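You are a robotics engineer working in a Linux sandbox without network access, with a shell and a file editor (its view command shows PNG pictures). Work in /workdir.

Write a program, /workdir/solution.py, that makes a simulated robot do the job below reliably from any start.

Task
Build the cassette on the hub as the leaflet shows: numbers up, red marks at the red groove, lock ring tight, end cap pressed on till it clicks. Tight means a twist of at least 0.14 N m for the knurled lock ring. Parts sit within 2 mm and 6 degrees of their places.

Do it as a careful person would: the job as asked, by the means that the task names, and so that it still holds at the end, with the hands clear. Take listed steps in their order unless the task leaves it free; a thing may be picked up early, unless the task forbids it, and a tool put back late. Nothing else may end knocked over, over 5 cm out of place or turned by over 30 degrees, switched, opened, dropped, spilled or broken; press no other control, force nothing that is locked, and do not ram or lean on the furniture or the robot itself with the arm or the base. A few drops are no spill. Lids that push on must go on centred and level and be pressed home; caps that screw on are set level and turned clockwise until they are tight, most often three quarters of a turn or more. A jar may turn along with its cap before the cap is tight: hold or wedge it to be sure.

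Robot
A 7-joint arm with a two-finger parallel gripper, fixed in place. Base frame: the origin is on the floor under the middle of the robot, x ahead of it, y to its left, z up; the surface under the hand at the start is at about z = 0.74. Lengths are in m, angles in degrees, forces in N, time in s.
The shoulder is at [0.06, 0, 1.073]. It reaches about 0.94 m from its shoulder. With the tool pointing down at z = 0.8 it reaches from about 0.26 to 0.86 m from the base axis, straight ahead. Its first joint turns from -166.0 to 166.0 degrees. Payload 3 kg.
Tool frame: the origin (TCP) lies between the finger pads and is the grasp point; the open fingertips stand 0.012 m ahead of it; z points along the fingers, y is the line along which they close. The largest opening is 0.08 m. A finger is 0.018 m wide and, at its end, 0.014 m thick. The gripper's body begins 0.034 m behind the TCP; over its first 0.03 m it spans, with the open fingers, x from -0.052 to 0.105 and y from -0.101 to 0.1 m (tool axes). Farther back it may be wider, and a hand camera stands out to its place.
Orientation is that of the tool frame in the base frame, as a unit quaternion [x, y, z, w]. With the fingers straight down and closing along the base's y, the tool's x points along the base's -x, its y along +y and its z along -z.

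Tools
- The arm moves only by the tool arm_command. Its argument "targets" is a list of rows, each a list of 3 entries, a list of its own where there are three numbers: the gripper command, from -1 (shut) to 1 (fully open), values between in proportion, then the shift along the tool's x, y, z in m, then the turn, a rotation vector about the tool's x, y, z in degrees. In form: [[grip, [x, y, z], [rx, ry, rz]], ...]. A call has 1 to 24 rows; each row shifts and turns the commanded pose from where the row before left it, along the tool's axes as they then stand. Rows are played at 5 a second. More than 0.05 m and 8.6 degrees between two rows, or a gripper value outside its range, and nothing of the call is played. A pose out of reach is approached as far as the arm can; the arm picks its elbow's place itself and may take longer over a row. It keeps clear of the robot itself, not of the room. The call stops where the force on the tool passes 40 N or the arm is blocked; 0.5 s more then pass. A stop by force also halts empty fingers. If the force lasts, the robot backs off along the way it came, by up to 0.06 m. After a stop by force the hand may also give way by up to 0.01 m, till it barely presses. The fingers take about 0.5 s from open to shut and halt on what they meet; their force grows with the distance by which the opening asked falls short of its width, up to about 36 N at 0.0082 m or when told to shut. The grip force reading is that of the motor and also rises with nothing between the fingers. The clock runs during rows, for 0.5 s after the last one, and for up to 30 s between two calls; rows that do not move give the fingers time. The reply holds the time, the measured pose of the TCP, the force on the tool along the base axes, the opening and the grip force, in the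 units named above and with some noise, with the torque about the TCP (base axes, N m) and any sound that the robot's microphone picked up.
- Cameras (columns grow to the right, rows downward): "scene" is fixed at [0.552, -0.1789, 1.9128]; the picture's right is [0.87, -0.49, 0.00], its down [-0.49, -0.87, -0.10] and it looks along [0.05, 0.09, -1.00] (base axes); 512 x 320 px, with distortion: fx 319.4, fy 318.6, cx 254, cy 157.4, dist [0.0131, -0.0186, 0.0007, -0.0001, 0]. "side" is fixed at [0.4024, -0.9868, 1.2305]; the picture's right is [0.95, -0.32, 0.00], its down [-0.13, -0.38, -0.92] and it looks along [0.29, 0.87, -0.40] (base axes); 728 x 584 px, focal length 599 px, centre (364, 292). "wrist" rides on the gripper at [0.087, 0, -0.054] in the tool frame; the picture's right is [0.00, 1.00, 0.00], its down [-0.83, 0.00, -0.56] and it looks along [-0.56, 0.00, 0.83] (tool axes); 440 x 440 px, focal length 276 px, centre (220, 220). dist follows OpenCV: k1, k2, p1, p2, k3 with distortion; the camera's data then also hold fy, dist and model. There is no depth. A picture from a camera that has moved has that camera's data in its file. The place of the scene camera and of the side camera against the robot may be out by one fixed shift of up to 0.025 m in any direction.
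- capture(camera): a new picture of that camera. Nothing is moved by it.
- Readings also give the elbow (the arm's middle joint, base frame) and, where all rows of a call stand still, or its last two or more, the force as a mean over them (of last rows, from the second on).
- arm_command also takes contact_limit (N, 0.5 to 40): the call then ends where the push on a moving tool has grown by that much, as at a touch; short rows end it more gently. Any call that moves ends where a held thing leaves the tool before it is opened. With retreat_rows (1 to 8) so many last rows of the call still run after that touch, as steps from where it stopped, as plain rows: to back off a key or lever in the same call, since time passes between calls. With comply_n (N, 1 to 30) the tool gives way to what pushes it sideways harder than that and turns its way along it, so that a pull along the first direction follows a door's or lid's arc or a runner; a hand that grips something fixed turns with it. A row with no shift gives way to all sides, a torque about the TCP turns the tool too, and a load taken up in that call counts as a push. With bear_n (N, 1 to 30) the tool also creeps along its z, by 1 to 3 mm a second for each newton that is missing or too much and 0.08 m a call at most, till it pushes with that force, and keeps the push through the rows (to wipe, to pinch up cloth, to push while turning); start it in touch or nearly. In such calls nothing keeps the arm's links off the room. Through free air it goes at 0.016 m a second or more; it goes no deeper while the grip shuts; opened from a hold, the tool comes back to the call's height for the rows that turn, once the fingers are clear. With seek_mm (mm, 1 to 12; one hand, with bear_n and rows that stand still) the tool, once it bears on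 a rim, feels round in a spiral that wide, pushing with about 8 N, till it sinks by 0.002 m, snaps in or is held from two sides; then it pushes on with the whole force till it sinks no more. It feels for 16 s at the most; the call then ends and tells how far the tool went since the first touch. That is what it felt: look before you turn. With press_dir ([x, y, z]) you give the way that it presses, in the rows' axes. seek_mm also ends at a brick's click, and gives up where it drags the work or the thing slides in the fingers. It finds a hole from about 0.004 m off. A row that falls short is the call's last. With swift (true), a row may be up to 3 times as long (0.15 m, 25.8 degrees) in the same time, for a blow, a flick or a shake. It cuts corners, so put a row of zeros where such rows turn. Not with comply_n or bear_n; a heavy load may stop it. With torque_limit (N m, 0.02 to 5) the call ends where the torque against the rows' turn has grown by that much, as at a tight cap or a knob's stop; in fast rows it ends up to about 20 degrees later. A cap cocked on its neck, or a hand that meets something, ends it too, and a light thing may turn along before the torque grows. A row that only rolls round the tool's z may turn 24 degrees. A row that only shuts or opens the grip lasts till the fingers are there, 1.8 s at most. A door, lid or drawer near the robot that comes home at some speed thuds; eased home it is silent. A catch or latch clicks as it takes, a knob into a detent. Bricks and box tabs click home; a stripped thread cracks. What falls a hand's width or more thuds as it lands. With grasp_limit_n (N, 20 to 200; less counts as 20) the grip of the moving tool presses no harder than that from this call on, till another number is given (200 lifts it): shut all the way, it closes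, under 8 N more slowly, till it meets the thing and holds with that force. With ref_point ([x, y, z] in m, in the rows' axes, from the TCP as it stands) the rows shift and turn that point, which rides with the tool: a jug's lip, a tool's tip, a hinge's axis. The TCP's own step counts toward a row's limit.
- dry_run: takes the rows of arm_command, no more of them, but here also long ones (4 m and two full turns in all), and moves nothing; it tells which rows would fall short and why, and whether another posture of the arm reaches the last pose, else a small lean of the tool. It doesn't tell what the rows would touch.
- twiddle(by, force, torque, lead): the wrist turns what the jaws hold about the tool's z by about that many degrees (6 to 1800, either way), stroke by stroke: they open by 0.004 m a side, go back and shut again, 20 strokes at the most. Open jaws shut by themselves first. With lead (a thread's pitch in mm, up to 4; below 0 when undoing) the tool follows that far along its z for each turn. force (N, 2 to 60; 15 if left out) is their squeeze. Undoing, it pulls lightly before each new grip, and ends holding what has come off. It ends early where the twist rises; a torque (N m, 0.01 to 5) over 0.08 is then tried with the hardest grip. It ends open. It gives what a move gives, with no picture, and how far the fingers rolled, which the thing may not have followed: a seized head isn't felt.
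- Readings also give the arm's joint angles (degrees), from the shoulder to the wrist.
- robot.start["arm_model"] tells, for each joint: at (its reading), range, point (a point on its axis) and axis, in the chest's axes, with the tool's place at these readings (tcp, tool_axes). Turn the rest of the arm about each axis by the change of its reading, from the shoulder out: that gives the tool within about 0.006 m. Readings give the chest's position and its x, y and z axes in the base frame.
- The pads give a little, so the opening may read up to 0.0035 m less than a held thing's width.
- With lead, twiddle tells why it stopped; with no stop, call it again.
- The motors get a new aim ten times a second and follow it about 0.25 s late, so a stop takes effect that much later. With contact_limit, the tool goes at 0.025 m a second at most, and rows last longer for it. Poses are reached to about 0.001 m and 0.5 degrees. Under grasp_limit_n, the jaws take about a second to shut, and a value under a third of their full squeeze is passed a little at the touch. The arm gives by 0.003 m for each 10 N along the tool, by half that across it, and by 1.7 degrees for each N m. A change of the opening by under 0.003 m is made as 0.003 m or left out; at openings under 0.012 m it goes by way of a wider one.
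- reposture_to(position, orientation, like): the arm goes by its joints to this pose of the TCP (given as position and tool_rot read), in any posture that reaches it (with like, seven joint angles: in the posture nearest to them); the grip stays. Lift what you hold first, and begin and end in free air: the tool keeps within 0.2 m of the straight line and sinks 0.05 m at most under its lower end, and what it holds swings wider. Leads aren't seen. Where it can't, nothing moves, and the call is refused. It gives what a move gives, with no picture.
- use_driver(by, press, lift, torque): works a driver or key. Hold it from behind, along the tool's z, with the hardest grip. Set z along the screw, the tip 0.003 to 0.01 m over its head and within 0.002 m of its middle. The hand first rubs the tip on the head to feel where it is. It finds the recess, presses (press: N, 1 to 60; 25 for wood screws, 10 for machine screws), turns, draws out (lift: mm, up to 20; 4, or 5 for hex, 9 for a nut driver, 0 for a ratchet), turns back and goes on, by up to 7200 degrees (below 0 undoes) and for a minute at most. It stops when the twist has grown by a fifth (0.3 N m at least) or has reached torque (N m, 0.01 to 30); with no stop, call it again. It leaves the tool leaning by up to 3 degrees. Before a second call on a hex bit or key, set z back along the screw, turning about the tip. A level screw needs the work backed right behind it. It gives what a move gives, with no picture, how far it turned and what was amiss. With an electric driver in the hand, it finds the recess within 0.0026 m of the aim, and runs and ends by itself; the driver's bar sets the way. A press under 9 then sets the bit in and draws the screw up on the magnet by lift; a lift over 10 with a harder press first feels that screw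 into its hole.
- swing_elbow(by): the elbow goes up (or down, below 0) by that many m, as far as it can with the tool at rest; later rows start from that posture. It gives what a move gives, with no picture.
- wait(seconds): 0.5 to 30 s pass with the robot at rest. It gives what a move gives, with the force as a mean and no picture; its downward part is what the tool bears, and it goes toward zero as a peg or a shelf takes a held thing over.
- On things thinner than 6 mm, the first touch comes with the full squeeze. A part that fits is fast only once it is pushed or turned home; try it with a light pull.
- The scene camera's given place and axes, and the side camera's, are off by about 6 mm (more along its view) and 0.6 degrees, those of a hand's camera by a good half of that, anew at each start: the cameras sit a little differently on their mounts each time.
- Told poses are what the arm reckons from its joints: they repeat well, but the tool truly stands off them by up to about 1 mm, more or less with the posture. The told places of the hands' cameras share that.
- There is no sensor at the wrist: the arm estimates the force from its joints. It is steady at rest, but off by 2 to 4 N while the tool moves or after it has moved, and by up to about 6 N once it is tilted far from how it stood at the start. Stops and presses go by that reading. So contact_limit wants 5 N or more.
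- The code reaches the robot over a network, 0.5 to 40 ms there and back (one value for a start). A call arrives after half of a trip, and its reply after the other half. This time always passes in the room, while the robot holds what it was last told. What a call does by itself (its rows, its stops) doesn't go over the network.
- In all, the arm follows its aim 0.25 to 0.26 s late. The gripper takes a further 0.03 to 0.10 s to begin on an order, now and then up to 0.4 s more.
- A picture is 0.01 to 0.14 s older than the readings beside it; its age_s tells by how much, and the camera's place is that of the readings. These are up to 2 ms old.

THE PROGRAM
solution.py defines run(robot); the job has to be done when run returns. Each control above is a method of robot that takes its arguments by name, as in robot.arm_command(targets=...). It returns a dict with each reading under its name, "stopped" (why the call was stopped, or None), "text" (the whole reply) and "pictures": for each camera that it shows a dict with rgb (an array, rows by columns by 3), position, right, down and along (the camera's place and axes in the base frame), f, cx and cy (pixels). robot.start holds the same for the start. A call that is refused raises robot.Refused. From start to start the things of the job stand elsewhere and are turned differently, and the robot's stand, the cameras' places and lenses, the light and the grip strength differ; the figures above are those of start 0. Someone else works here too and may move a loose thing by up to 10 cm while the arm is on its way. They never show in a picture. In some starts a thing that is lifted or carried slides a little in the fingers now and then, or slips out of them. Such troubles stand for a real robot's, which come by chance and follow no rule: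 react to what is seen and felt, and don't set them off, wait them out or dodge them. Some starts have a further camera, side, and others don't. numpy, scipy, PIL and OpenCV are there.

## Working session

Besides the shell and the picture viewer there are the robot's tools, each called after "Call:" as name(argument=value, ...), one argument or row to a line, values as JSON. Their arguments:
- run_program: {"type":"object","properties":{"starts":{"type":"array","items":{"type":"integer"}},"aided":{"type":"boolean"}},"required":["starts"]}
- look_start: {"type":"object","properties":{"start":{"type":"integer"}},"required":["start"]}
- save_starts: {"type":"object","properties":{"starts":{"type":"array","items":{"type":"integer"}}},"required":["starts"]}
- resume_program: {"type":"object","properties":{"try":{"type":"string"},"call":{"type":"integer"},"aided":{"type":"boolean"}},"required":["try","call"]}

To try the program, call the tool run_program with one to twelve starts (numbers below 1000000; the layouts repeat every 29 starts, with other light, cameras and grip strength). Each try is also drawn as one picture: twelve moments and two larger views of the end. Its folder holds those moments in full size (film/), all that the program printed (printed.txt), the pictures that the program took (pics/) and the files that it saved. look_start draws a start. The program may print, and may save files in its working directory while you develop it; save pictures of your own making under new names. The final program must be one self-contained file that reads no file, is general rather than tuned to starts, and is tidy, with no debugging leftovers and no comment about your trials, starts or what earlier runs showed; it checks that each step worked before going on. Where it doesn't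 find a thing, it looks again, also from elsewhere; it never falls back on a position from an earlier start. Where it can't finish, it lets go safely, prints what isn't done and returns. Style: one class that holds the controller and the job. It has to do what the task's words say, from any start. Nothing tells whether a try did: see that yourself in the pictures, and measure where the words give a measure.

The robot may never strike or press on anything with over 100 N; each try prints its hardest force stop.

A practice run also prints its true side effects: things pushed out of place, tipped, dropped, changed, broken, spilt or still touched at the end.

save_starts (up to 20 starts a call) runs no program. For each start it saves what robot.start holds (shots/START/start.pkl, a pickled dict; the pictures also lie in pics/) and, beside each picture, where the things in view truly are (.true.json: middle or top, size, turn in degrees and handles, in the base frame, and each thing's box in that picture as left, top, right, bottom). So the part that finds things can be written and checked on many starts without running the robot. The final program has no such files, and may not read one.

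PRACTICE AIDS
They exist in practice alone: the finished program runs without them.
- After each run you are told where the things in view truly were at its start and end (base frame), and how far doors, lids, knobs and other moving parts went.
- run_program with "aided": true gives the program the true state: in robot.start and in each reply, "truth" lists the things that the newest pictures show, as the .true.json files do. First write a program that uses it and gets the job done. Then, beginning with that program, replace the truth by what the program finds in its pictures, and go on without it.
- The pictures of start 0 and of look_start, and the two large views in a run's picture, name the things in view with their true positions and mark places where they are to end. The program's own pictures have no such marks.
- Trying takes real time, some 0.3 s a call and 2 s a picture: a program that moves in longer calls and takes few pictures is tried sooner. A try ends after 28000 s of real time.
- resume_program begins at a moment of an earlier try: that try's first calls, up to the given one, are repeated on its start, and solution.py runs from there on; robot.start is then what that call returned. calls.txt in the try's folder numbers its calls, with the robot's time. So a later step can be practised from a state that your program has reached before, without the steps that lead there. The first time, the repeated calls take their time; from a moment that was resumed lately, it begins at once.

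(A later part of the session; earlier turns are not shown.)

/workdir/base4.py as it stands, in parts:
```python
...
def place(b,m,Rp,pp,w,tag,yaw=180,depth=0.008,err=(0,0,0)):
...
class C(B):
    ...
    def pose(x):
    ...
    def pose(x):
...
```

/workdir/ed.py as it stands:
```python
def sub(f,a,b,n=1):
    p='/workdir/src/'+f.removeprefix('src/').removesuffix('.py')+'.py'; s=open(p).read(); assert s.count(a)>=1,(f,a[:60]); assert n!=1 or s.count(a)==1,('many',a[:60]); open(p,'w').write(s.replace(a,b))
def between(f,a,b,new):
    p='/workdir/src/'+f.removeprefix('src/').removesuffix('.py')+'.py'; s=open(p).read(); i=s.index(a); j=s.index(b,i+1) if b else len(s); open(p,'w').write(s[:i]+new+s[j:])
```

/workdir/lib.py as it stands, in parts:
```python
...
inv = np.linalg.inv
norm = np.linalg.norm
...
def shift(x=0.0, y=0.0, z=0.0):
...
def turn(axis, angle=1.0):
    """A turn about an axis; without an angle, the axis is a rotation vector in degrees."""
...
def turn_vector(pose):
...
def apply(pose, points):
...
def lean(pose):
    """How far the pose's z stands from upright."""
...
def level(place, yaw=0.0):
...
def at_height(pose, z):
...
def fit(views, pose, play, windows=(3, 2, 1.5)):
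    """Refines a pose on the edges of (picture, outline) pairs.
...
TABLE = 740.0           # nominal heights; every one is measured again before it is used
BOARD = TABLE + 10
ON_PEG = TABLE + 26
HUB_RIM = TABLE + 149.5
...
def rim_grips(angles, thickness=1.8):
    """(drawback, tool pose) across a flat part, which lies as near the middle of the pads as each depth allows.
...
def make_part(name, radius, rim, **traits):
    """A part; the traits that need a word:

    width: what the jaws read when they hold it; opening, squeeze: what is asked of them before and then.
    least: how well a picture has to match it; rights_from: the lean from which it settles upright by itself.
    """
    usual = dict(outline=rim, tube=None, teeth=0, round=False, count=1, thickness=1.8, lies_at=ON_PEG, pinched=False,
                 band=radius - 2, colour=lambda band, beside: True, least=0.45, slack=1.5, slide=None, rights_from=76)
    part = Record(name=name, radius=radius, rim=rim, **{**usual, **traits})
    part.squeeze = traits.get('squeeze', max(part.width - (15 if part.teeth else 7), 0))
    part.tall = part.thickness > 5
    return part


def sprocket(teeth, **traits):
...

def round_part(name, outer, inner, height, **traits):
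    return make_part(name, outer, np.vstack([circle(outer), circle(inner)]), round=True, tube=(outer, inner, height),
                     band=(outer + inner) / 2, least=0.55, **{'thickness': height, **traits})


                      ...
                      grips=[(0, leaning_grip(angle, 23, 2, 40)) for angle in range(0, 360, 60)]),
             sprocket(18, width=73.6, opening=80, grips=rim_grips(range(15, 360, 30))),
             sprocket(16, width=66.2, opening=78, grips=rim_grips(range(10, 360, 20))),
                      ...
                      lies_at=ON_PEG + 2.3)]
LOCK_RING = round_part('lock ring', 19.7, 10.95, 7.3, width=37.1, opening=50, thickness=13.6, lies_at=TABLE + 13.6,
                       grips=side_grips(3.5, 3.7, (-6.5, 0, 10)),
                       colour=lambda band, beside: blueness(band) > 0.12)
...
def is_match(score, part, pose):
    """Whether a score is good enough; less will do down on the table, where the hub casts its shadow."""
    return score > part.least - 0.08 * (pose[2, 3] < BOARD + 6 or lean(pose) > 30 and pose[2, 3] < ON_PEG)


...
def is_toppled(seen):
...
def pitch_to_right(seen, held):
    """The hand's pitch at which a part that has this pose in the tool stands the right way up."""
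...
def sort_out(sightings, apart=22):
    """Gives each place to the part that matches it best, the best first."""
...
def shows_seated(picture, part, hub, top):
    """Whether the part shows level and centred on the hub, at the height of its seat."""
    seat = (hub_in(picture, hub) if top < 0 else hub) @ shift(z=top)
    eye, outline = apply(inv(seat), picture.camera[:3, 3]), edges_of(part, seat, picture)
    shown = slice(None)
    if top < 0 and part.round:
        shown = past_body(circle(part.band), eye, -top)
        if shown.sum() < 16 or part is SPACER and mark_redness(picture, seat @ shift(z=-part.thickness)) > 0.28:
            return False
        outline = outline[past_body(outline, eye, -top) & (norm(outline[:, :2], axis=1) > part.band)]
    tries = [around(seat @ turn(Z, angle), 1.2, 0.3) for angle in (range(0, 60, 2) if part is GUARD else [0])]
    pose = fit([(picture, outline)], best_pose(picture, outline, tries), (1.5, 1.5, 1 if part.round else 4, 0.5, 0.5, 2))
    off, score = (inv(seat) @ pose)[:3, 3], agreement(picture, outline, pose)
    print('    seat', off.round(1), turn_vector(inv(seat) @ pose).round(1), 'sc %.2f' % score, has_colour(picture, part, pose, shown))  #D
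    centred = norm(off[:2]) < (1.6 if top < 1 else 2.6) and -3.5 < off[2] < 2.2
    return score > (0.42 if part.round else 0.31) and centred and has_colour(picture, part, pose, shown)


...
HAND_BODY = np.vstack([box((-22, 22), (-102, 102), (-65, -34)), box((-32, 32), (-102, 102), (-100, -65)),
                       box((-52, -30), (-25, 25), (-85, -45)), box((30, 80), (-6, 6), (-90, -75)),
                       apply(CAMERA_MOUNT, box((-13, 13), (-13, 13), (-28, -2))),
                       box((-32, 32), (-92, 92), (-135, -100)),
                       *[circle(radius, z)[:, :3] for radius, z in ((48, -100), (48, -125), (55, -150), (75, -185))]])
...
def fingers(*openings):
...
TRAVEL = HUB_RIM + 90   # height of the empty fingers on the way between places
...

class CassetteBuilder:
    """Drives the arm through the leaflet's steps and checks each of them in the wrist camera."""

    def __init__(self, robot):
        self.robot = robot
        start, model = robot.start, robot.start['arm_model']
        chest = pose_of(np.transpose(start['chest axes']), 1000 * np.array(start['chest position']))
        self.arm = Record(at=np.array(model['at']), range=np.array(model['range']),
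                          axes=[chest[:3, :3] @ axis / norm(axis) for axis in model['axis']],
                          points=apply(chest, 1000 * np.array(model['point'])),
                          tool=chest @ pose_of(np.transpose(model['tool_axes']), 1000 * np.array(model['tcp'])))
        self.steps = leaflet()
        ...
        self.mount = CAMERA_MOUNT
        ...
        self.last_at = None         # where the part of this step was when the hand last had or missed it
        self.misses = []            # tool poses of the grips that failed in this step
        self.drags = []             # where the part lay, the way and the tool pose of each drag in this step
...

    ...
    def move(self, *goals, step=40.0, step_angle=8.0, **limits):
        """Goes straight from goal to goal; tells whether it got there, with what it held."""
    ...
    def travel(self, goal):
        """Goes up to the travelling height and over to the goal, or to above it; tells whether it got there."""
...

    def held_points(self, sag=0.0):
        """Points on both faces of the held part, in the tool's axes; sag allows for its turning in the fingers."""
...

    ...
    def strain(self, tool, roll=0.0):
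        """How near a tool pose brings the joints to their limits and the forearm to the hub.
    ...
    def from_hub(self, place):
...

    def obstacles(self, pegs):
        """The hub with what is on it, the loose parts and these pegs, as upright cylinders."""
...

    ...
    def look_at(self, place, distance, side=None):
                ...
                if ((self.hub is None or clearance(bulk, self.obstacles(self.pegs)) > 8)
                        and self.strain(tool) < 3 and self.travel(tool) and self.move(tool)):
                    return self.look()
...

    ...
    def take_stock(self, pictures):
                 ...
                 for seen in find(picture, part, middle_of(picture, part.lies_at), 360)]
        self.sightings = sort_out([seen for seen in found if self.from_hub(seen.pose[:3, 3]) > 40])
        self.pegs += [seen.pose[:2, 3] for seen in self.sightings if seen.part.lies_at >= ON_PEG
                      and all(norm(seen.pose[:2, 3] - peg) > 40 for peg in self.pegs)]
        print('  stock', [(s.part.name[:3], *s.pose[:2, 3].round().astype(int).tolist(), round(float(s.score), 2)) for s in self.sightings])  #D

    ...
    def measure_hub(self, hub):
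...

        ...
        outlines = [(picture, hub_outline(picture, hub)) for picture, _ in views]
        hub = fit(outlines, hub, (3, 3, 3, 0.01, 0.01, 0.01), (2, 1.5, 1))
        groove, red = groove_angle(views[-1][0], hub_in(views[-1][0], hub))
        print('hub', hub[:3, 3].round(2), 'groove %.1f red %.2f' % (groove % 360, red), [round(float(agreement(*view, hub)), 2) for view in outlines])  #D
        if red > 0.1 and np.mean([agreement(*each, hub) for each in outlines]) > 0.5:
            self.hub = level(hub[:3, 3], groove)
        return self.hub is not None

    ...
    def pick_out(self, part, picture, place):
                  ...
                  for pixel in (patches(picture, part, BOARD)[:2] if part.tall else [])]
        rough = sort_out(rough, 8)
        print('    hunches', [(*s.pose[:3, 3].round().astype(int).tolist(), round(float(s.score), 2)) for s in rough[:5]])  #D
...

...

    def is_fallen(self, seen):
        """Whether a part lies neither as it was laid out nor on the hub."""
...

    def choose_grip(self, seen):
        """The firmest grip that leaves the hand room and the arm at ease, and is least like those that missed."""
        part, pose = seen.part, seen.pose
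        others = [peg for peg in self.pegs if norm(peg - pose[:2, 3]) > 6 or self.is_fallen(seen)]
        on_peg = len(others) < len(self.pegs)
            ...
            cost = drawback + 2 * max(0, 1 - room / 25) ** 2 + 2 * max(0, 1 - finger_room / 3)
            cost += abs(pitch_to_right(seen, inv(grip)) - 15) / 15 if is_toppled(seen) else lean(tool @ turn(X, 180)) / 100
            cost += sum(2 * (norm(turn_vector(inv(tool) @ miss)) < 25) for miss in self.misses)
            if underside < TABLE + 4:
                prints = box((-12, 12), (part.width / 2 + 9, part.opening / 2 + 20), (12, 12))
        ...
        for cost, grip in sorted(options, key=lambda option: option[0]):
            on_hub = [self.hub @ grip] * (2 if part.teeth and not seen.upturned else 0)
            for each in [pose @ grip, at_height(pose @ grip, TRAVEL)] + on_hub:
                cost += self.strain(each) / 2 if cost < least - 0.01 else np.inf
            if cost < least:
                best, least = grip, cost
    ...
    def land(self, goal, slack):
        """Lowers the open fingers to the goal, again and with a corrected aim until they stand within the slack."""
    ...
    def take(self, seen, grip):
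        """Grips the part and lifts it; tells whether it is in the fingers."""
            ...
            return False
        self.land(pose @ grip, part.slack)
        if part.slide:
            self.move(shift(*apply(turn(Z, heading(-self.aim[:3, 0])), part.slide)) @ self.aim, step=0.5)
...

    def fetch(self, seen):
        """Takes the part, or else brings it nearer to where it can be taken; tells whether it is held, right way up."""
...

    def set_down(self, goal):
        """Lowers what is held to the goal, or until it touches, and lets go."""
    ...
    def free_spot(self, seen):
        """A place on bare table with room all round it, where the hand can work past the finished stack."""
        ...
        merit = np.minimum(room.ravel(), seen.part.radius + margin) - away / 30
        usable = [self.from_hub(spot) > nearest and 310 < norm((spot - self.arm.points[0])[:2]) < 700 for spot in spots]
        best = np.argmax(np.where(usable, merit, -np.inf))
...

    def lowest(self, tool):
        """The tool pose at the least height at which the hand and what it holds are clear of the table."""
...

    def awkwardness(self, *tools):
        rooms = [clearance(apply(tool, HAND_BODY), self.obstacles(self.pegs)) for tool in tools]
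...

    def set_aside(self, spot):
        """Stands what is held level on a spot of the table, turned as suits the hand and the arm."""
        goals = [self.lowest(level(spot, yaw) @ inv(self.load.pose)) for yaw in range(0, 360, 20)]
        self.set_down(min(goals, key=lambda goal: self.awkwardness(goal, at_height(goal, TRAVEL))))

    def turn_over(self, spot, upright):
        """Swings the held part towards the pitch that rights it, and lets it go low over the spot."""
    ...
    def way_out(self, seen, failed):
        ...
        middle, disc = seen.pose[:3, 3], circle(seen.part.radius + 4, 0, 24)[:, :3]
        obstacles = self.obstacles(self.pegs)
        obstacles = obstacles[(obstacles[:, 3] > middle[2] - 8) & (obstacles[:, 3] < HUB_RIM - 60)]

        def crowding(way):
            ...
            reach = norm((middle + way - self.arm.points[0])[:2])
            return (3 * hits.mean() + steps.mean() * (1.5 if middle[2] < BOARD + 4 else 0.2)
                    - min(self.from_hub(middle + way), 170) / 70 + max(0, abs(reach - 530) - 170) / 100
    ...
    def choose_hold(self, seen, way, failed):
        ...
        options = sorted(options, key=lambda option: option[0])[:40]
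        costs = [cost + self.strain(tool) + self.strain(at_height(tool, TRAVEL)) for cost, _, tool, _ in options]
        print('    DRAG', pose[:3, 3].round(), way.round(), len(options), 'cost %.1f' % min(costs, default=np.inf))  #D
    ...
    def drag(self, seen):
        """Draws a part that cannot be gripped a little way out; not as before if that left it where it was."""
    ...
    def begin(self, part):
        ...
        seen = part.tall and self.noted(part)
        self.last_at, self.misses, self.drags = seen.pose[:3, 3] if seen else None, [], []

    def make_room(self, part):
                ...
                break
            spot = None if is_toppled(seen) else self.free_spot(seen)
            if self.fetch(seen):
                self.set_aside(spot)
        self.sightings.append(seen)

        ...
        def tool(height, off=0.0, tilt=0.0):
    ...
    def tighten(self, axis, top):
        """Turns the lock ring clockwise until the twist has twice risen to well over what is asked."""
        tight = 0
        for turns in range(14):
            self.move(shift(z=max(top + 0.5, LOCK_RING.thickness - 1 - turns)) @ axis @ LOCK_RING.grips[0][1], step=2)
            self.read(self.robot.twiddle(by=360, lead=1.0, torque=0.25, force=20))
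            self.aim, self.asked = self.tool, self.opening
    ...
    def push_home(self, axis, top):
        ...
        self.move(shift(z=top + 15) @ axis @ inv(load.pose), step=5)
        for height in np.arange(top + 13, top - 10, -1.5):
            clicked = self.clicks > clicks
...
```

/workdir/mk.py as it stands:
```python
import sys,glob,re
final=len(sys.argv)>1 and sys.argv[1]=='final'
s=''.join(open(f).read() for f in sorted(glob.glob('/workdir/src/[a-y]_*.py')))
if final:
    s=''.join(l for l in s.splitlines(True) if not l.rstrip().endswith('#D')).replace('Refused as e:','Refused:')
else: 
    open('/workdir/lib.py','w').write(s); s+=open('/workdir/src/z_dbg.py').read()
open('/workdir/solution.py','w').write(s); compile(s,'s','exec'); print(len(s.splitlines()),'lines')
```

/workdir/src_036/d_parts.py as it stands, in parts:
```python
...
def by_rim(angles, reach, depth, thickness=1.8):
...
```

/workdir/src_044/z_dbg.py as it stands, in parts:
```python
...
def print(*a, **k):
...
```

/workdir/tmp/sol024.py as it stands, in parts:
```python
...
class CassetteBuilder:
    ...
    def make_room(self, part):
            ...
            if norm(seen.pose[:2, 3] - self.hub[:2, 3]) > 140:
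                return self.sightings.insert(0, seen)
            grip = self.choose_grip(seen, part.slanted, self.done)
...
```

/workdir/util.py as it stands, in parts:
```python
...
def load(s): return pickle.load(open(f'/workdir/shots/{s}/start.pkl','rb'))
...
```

```bash
cd /workdir && cp -r src src_045 && cat > e5.py <<'E'
from ed import *
sub('d_parts','BOARD = TABLE + 10','BOARD = TABLE + 12')
sub('d_parts','''    least: how well a picture has to match it; rights_from: the lean from which it settles upright by itself.
''','''    least: how well a picture has to match it; rights_from: the lean from which it settles upright by itself.
    proud: how far over its seat it may show; slack, slide: how exactly the fingers have to land, and where to go then.
''')
sub('d_parts','''band=radius - 2, colour=lambda band, beside: True, least=0.45, slack=1.5, slide=None, rights_from=76)''',
 '''band=radius - 2, colour=lambda band, beside: True, least=0.45, slack=1.5, slide=None, proud=2.2,
                 rights_from=76)''')
sub('d_parts','''def round_part(''','''def by_rim(width, angles, thickness=1.8):
    return dict(grips=rim_grips(angles, thickness), width=width, opening=min(width + 12, 80), rights_from=81)


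def round_part(''')
between('d_parts','             sprocket(18, width','LOCK_RING =','''             sprocket(18, **by_rim(73.6, range(15, 360, 30))), sprocket(16, **by_rim(66.2, range(10, 360, 20))),
             sprocket(14, **by_rim(58.1, range(10, 360, 20))),
             sprocket(12, **by_rim(50.4, range(10, 360, 20), 3), thickness=4.1, lies_at=ON_PEG + 2.3, proud=1.2)]
''')
sub('e_find','-3.5 < off[2] < 2.2','-3.5 < off[2] < part.proud')
sub('e_find','pose[2, 3] < BOARD + 6 or','pose[2, 3] < BOARD + 5 or')

# hub height
sub('g_job','''        hub = fit(outlines, hub, (3, 3, 3, 0.01, 0.01, 0.01), (2, 1.5, 1))
''','''        hub = fit(outlines, hub, (3, 3, 3, 0.01, 0.01, 0.01), (2, 1.5, 1))
        print('raw z', hub[2, 3].round(2))  #D
        hub = at_height(hub, 0.3 * hub[2, 3] + 0.7 * HUB_RIM)  # the arm's own errors blur the height that views give
        hub = fit(outlines, hub, (3, 3, 0.01, 0.01, 0.01, 0.01), (1.5, 1))
''')
# work area
sub('g_job','''    def obstacles(self, pegs):''','''    def in_work_area(self, place):
        """Farther back stands the leaflet, with its drawings of the parts."""
        return place[0] < self.hub[0, 3] + 230

    def obstacles(self, pegs):''')
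sub('g_job','''        self.sightings = sort_out([seen for seen in found if self.from_hub(seen.pose[:3, 3]) > 40])
''','''        self.sightings = sort_out([seen for seen in found
                                   if self.from_hub(seen.pose[:3, 3]) > 40 and self.in_work_area(seen.pose[:3, 3])])
''')
sub('g_job','rough = sort_out(rough, 8)','rough = sort_out([hunch for hunch in rough if self.in_work_area(hunch.pose[:3, 3])], 8)')
sub('g_job','''and self.strain(tool) < 3 and self.travel(tool) and self.move(tool)):''','''and self.strain(tool) < 3 and self.travel(tool) and self.feel_way(tool)):''')
sub('g_job','''    def held_points(self''','''    def feel_way(self, goal):
        """Goes down to the goal; slowly, and no farther than a touch, where that is low over the table."""
        if goal[2, 3] > HUB_RIM:
            return self.move(goal)
        return self.move(at_height(goal, HUB_RIM + 40)) and self.move(goal, step=25, contact_limit=14)

    def held_points(self''')
sub('g_job','self.sightings.append(seen)','self.sightings.insert(0, seen)')

# grips
between('g_job','    def is_fallen(','    def choose_grip(','''    def is_loose(self, seen):
        """Whether a part lies neither on a peg nor on the hub."""
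        height = seen.pose[2, 3]
        return height < HUB_RIM - 60 and (seen.part.tall or lean(seen.pose) > 8 or abs(height - seen.part.lies_at) > 4)

    def needs_peg(self, seen):
        """A small sprocket is turned over from a peg, as only there can the hand take it from far enough aside."""
        return seen.upturned and not seen.part.pinched and self.is_loose(seen)

''')
sub('g_job','> 6 or self.is_fallen(seen)]','> 6 or self.is_loose(seen)]')
sub('g_job','''            cost += abs(pitch_to_right(seen, inv(grip)) - 15) / 15 if is_toppled(seen) else lean(tool @ turn(X, 180)) / 100
            cost += sum(2 * (norm(turn_vector(inv(tool) @ miss)) < 25) for miss in self.misses)
''','''            if is_toppled(seen) and not self.needs_peg(seen):
                cost += abs(pitch_to_right(seen, inv(grip)) - 15) / (15 if part.tall else 5)
            else:
                cost += lean(tool @ turn(X, 180)) / 100
            for miss in self.misses:
                cost += 2 * (norm(turn_vector(inv(tool) @ miss)) < 25) + 0.4 * (lean(inv(tool) @ miss) < 10)
''')
sub('g_job','''            for each in [pose @ grip, at_height(pose @ grip, TRAVEL)] + on_hub:
                cost += self.strain(each) / 2 if cost < least - 0.01 else np.inf
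''','''            for each in way_up(pose @ grip) + on_hub:
                cost += 0.35 * self.strain(each) if cost < least - 0.01 else np.inf
''')
sub('g_job','on_hub = [self.hub @ grip] * (2 if','on_hub = [self.hub @ grip] * (3 if')
sub('g_job','''class CassetteBuilder:''','''def way_up(tool):
    """A tool pose, and the same half way and all the way up to the travelling height."""
    return [at_height(tool, z) for z in np.linspace(tool[2, 3], TRAVEL, 3)]


class CassetteBuilder:''')
sub('g_job','costs = [cost + self.strain(tool) + self.strain(at_height(tool, TRAVEL)) for','costs = [cost + 0.7 * sum(map(self.strain, way_up(tool))) for')
sub('g_job','''        self.land(pose @ grip, part.slack)
''','''        self.home = pose[:3, 3] if self.home is None else self.home
        self.land(pose @ grip, part.slack)
''')
sub('g_job','''        self.misses = []            # tool''','''        self.home = None            # where the hand first found it
        self.misses = []            # tool''')
between('g_job','    def fetch(','    def set_down(','''    def fetch(self, seen, in_the_way=False):
        """Takes the part, or else brings it nearer to how it can be taken; tells whether it is held, fit to go on."""
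        part, grip = seen.part, self.choose_grip(seen)
        if self.is_loose(seen) and (grip is None or len(self.misses) > 2):
            self.drag(seen)
            self.misses = []
        elif grip is None:
            self.misses = []
        elif self.needs_peg(seen):
            if self.take(seen, grip):
                self.set_aside(self.home - Z * part.thickness)
        elif is_toppled(seen):
            spot = self.free_spot(seen)
            if self.take(seen, grip):
                self.turn_over(spot, pitch_to_right(seen, self.load.pose))
        elif in_the_way or part.tall and lean(grip @ turn(X, 180)) > 5:
            spot = self.free_spot(seen)
            if self.take(seen, grip):
                self.set_aside(spot)
        else:
            return self.take(seen, grip)
        return False

''')
between('g_job','    def lowest(','    def awkwardness(','''    def lowest(self, tool, rest=TABLE):
        """The tool pose at the least height at which the hand clears the table and its load rests at that height."""
        floors = (HAND_BODY, TABLE + 5), (fingers(self.opening), TABLE), (self.held_points(), rest)
        return shift(z=max(floor - apply(tool, points)[:, 2].min() for points, floor in floors)) @ tool

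''')
between('g_job','    def set_aside(','    def turn_over(','''    def set_aside(self, spot):
        """Stands what is held level on a spot, turned as suits the hand and the arm."""
        goals = [self.lowest(level(spot, yaw) @ inv(self.load.pose), spot[2]) for yaw in range(0, 360, 20)]
        self.set_down(min(goals, key=lambda goal: self.awkwardness(*way_up(goal))))

''')
sub('g_job','310 < norm((spot','350 < norm((spot')
sub('g_job','(1.5 if middle[2] < BOARD + 4 else 0.2)','(1.5 if on_table else 0.2)')
sub('g_job','''        obstacles = self.obstacles(self.pegs)
        obstacles = obstacles[(obs''','''        obstacles, on_table = self.obstacles(self.pegs), middle[2] - seen.part.thickness < TABLE + 6
        obstacles = obstacles[(obs''')
sub('g_job','''        self.last_at, self.misses, self.drags = seen.pose[:3, 3] if seen else None, [], []''',
'''        self.last_at, self.home, self.misses, self.drags = seen.pose[:3, 3] if seen else None, None, [], []''')
sub('g_job','''            spot = None if is_toppled(seen) else self.free_spot(seen)
            if self.fetch(seen):
                self.set_aside(spot)
''','''            self.fetch(seen, in_the_way=True)
''')
# ring and cap
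sub('g_job','''        tight = 0
        for turns in range(14):
            self.move(shift(z=max(top + 0.5, LOCK_RING.thickness - 1 - turns)) @ axis @ LOCK_RING.grips[0][1], step=2)
''','''        tight, roll = 0, self.reply['joint angles'][6]
        for turns in range(14):
            half_way_back = self.aim @ turn(Z, (roll - self.reply['joint angles'][6]) / 2)
            height = max(top + 0.5, LOCK_RING.thickness - 1 - turns)
            self.move(half_way_back, shift(z=height) @ axis @ LOCK_RING.grips[0][1], step=2)
''')
sub('g_job','np.arange(top + 13, top - 10, -1.5)','np.arange(top + 13, top - 15, -1.5)')
E
python3 e5.py && grep -n "is_fallen" src/*.py; python3 mk.py && awk 'length>120 && !/#D/' src/*.py
```

```text
1645 lines
# ---------------------------------------------------------------- colours, from tones that are roots of the pixel values
    pose = fit([(picture, outline)], best_pose(picture, outline, tries), (1.5, 1.5, 1 if part.round else 4, 0.5, 0.5, 2))
        """(opening, tool pose, push) with a fingertip over the part's bore, or else on its rim; None if there is none."""
        pictures = [self.look_at(self.hub[:3, 3], 140, self.azimuth(self.hub[:3, 3]) + side) for side in (110, 180, 250)]
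        return seen.part.teeth and not seen.upturned and norm(off[:2, 3]) < 2 and off[2, 3] < -0.5 and abs(heading(off[:3, 0])) < 4
        """Holds the lock ring or end cap upright over the axle; gives the pose that it has there at the rim's height."""
    _pk.dump(dict(shot=rep['pictures']['wrist'], opening=self.opening, tool=self.tool, mount=self.mount, hub=self.hub, truth=rep.get('truth'), joints=self.reply['joint angles']), open(name + '.pkl', 'wb'))
```

```bash
cd /workdir && ls && wc -l src/*.py && cat smoke.py && cat src/inject.txt
```

```text
an1.py
an2.py
an3.py
an4.py
ba0.py
ba1.py
ba2.py
base.py
base2.py
base3.py
base4.py
cal0.npy
cal0_0.npy
cal0_1.npy
cases.txt
dbg.py
drops.py
e1.py
e2.py
e3.py
e4.py
e5.py
ed.py
ev.py
ev1.py
exp1.txt
exp2.txt
fing.py
fing2.py
fit0.py
hub0.py
hub1.py
ik1.py
inj.sh
lg.sh
lib.py
m_.py
mk.py
pics
res.py
runs
shots
smoke.py
solution.py
src
src_036
src_043
src_044
src_045
st.py
start0
sv.py
t.py
t1.py
t2.py
t3.py
t4.py
t5.py
t6.py
t7.py
tmp
tv1.py
tv2.py
tv3.py
tv4.py
util.py
vw.py
   85 src/a_geo.py
  143 src/b_pic.py
  103 src/c_out.py
  130 src/d_parts.py
  229 src/e_find.py
   73 src/f_arm.py
  864 src/g_job.py
   18 src/z_dbg.py
 1645 total
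import sys,time,traceback
from dbg import *
import lib
run=sys.argv[1]; start=int(run.split('start')[1])
class Refused(Exception): pass
class Fake:
    Refused=Refused
    def __init__(s):
        s.start=load(start%29); s.tool=pose_of(Rotation.from_quat(s.start['tool_rot']).as_matrix(),1000*np.array(s.start['position'])); s.op=80; s.width=0; s.calls=0; s.rows=0; s.maxz=0; s.j=s.start['joint angles']
    def rep(s,stopped=None):
        return {'position':(s.tool[:3,3]/1000).tolist(),'tool_rot':Rotation.from_matrix(s.tool[:3,:3]).as_quat().tolist(),'opening':s.op/1000,'stopped':stopped,'ft_force':[0,0,0],'finger_force':0,'joint angles':s.j,'clock':s.rows*0.2}
    def arm_command(s,targets,**k):
        assert 1<=len(targets)<=24; s.calls+=1
        for g,w,r in targets:
            assert norm(w)<=0.05 and norm(r)<=8.6,(w,r); s.rows+=1
            s.tool=s.tool@shift(*1000*np.array(w))@turn(r); a=(g+1)*40
            s.op=max(a,s.width)
        return s.rep()
    def reposture_to(s,position,orientation,like):
        s.tool=pose_of(Rotation.from_quat(orientation).as_matrix(),1000*np.array(position)); s.j=like; s.rows+=8; return s.rep()
    def capture(s,camera): return {'pictures':{'wrist':P0.d['shot']}}
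    def twiddle(s,**k): s.op=50; return s.rep('torque asked')
P0=pic(run,1)
R=Fake(); b=CassetteBuilder(R); d=pic(run,12).d; b.hub=d['hub']; b.mount=d['mount']
ps=[pic(run,k) for k in range(3)]; ps=[make_picture(p.d['shot'],p.tool,p.opening,b.mount) for p in ps]
b.table_hue=np.median([hue_of(p.tones[:300]) for p in ps],(0,1,2)); b.take_stock(ps)
def home_in(seen,grip):
    b.travel(seen.pose@grip); b.move(shift(z=15)@seen.pose@grip); R.width=seen.part.width; return seen.pose
b.home_in=home_in; b.in_hand=lambda p: bool(b.load); lib.hub_in=lambda p,h,*a,**k:h; b.is_seated=lambda *a,**k: True
b.search=lambda part,place: Record(part=part,pose=level(np.r_[place[:2],part.lies_at]),score=1,picture=ps[1],upturned=False)
b.look_at=lambda *a: ps[1]
lib.best_pose=lambda p,o,poses: np.reshape(poses,(-1,4,4))[len(np.reshape(poses,(-1,4,4)))//2]; lib.fit=lambda v,pose,*a,**k:pose
_c=b.carry
def carry(goal):
    t=time.time(); r0=R.rows; a=b.aim; r=_c(goal)
    way=between(a,goal,30,6); st=[b.strain(b_) for b_ in [at_height(w,max(w[2,3],900)) for w in way]]
    print('   carry rows',R.rows-r0,'turn %.0f'%norm(turn_vector(inv(a)@goal)),'dist %.0f'%norm((a-goal)[:3,3]),'t %.1f'%(time.time()-t),'max strain %.1f'%max(st), 'j7',[int(posture(b.arm,w)[1][6]) if posture(b.arm,w)[1] is not None else None for w in way[::3]]); return r
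b.carry=carry
_ph=b.push_home
def ph(axis,top): _ph(axis,top); return True
b.push_home=ph
b.get_bearings=lambda: None
if len(sys.argv)<3:
    b.build(); print(R.calls,R.rows)
else:
    sl=list(b.sightings)
    def trial(part,pose,upturned=False,done=None):
        b.done=[p for p,_ in b.steps].index(part) if done is None else done
        want=[p for p,_ in b.steps[b.done+1:]]
        b.sightings=[s for s in sl if s.part in want and norm(s.pose[:2,3]-pose[:2,3])>40]
        b.load=None; R.width=0; b.begin(SPACER); t=time.time()
        print('==',part.name,pose[:3,3].round(),'lean',round(lean(pose)),upturned)
        seen=Record(part=part,pose=pose,score=1,picture=ps[1],upturned=upturned)
        try: print('   ->',b.fetch(seen),'%.1fs'%(time.time()-t))
        except Exception: traceback.print_exc()
    h=b.hub[:3,3]*[1,1,0]
    for part in (LOCK_RING,END_CAP):
        for at in (np.array([400,0,0]),h+[-60,10,0],h+[10,70,0],h+[60,0,0]):
            base=TABLE if at[0]==400 else TABLE+8
            trial(part,level(at+Z*(base+part.thickness)))
            trial(part,level(at+Z*(base+part.radius),40)@turn(Y,90)@shift(z=part.thickness/2))
            if part is LOCK_RING: trial(part,level(at+Z*(base),40)@turn(Y,180)@turn(Z,0))
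    for part in (SPACER,SPROCKETS[3],SPROCKETS[5],SPROCKETS[7],SPROCKETS[8]):
        for at in (np.array([400,0,0]),h+[-75,10,0],h+[75,0,0]):
            base=TABLE if at[0]==400 else TABLE+8
            trial(part,level(at+Z*(base+part.thickness),33))
            if part.teeth: trial(part,level(at+Z*(base+part.thickness),33),True)


# practice only: let parts fall at random moments of their carry, and go on after a failed step
ATTEMPTS = 9
_count = {}
_play = CassetteBuilder.play
def _pl(self, rows, **limits):
    load = self.load
    if load:
        if not hasattr(load, 'due'):
            key = (self.done, load.part.name); n = _count.get(key, 0)
            load.due = _rng.uniform(*WHEN) if _rng.random() < RATE(load.part) * (1 if n == 0 else 0.15) else np.inf
            _count[key] = n + 1
        if load.due < 0.2 * len(rows):
            n = max(0, min(int(load.due / 0.2), 21)); zero = [[0, 0, 0], [0, 0, 0]]
            shut, wide = float(np.clip(self.asked / 40 - 1, -1, 1)), min(1.0, (load.part.width + 5) / 40 - 1)
            rest = (rows[n:] + [zero] * 3)[:3]
            self.read(self.robot.arm_command(targets=[[shut, *r] for r in rows[:n]] + [[wide, *r] for r in rest]))
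            self.aim = self.tool
            print('    INJECT', load.part.name, (self.tool @ load.pose)[:3, 3].round())
            load.due = np.inf
            _play(self, [zero] * 3)
            self.reply['stopped'] = 'the held thing left the tool'
            return False
        load.due -= 0.2 * len(rows) + 0.5
    return _play(self, rows, **limits)
CassetteBuilder.play = _pl
def _build(self):
    import traceback
    self.get_bearings()
    for part in (LOCK_RING, END_CAP):
        self.begin(part)
        try: self.make_room(part)
        except Exception as e: print('Stopped:', e, traceback.format_exc() if type(e) is not RuntimeError else '')
    fails = 0
    while self.done < len(self.steps) and fails < 4:
        part, top = self.steps[self.done]
        print('*', part.name, self.reply['clock'])
        try:
            self.begin(part)
            (self.screw_on if part is LOCK_RING else self.press_on if part is END_CAP else self.stack)(part, top)
            self.done += 1
        except Exception as e:
            fails += 1
            print('Stopped:', e, traceback.format_exc() if type(e) is not RuntimeError else '')
            if self.load: self.put_back(part)
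            gap = 0 if part.tall else part.thickness
            self.steps = self.steps[:self.done] + [(p, t - gap * (not p.tall)) for p, t in self.steps[self.done + 1:]]
    print('The cassette run ends, failed steps:', fails)
    self.move(at_height(self.aim, max(self.aim[2, 3], TRAVEL + 40)))
def run(robot):
    global _rng
    _rng = np.random.default_rng([SEED, int(robot.start['pictures']['wrist']['rgb'].sum())])
    _build(CassetteBuilder(robot))
```

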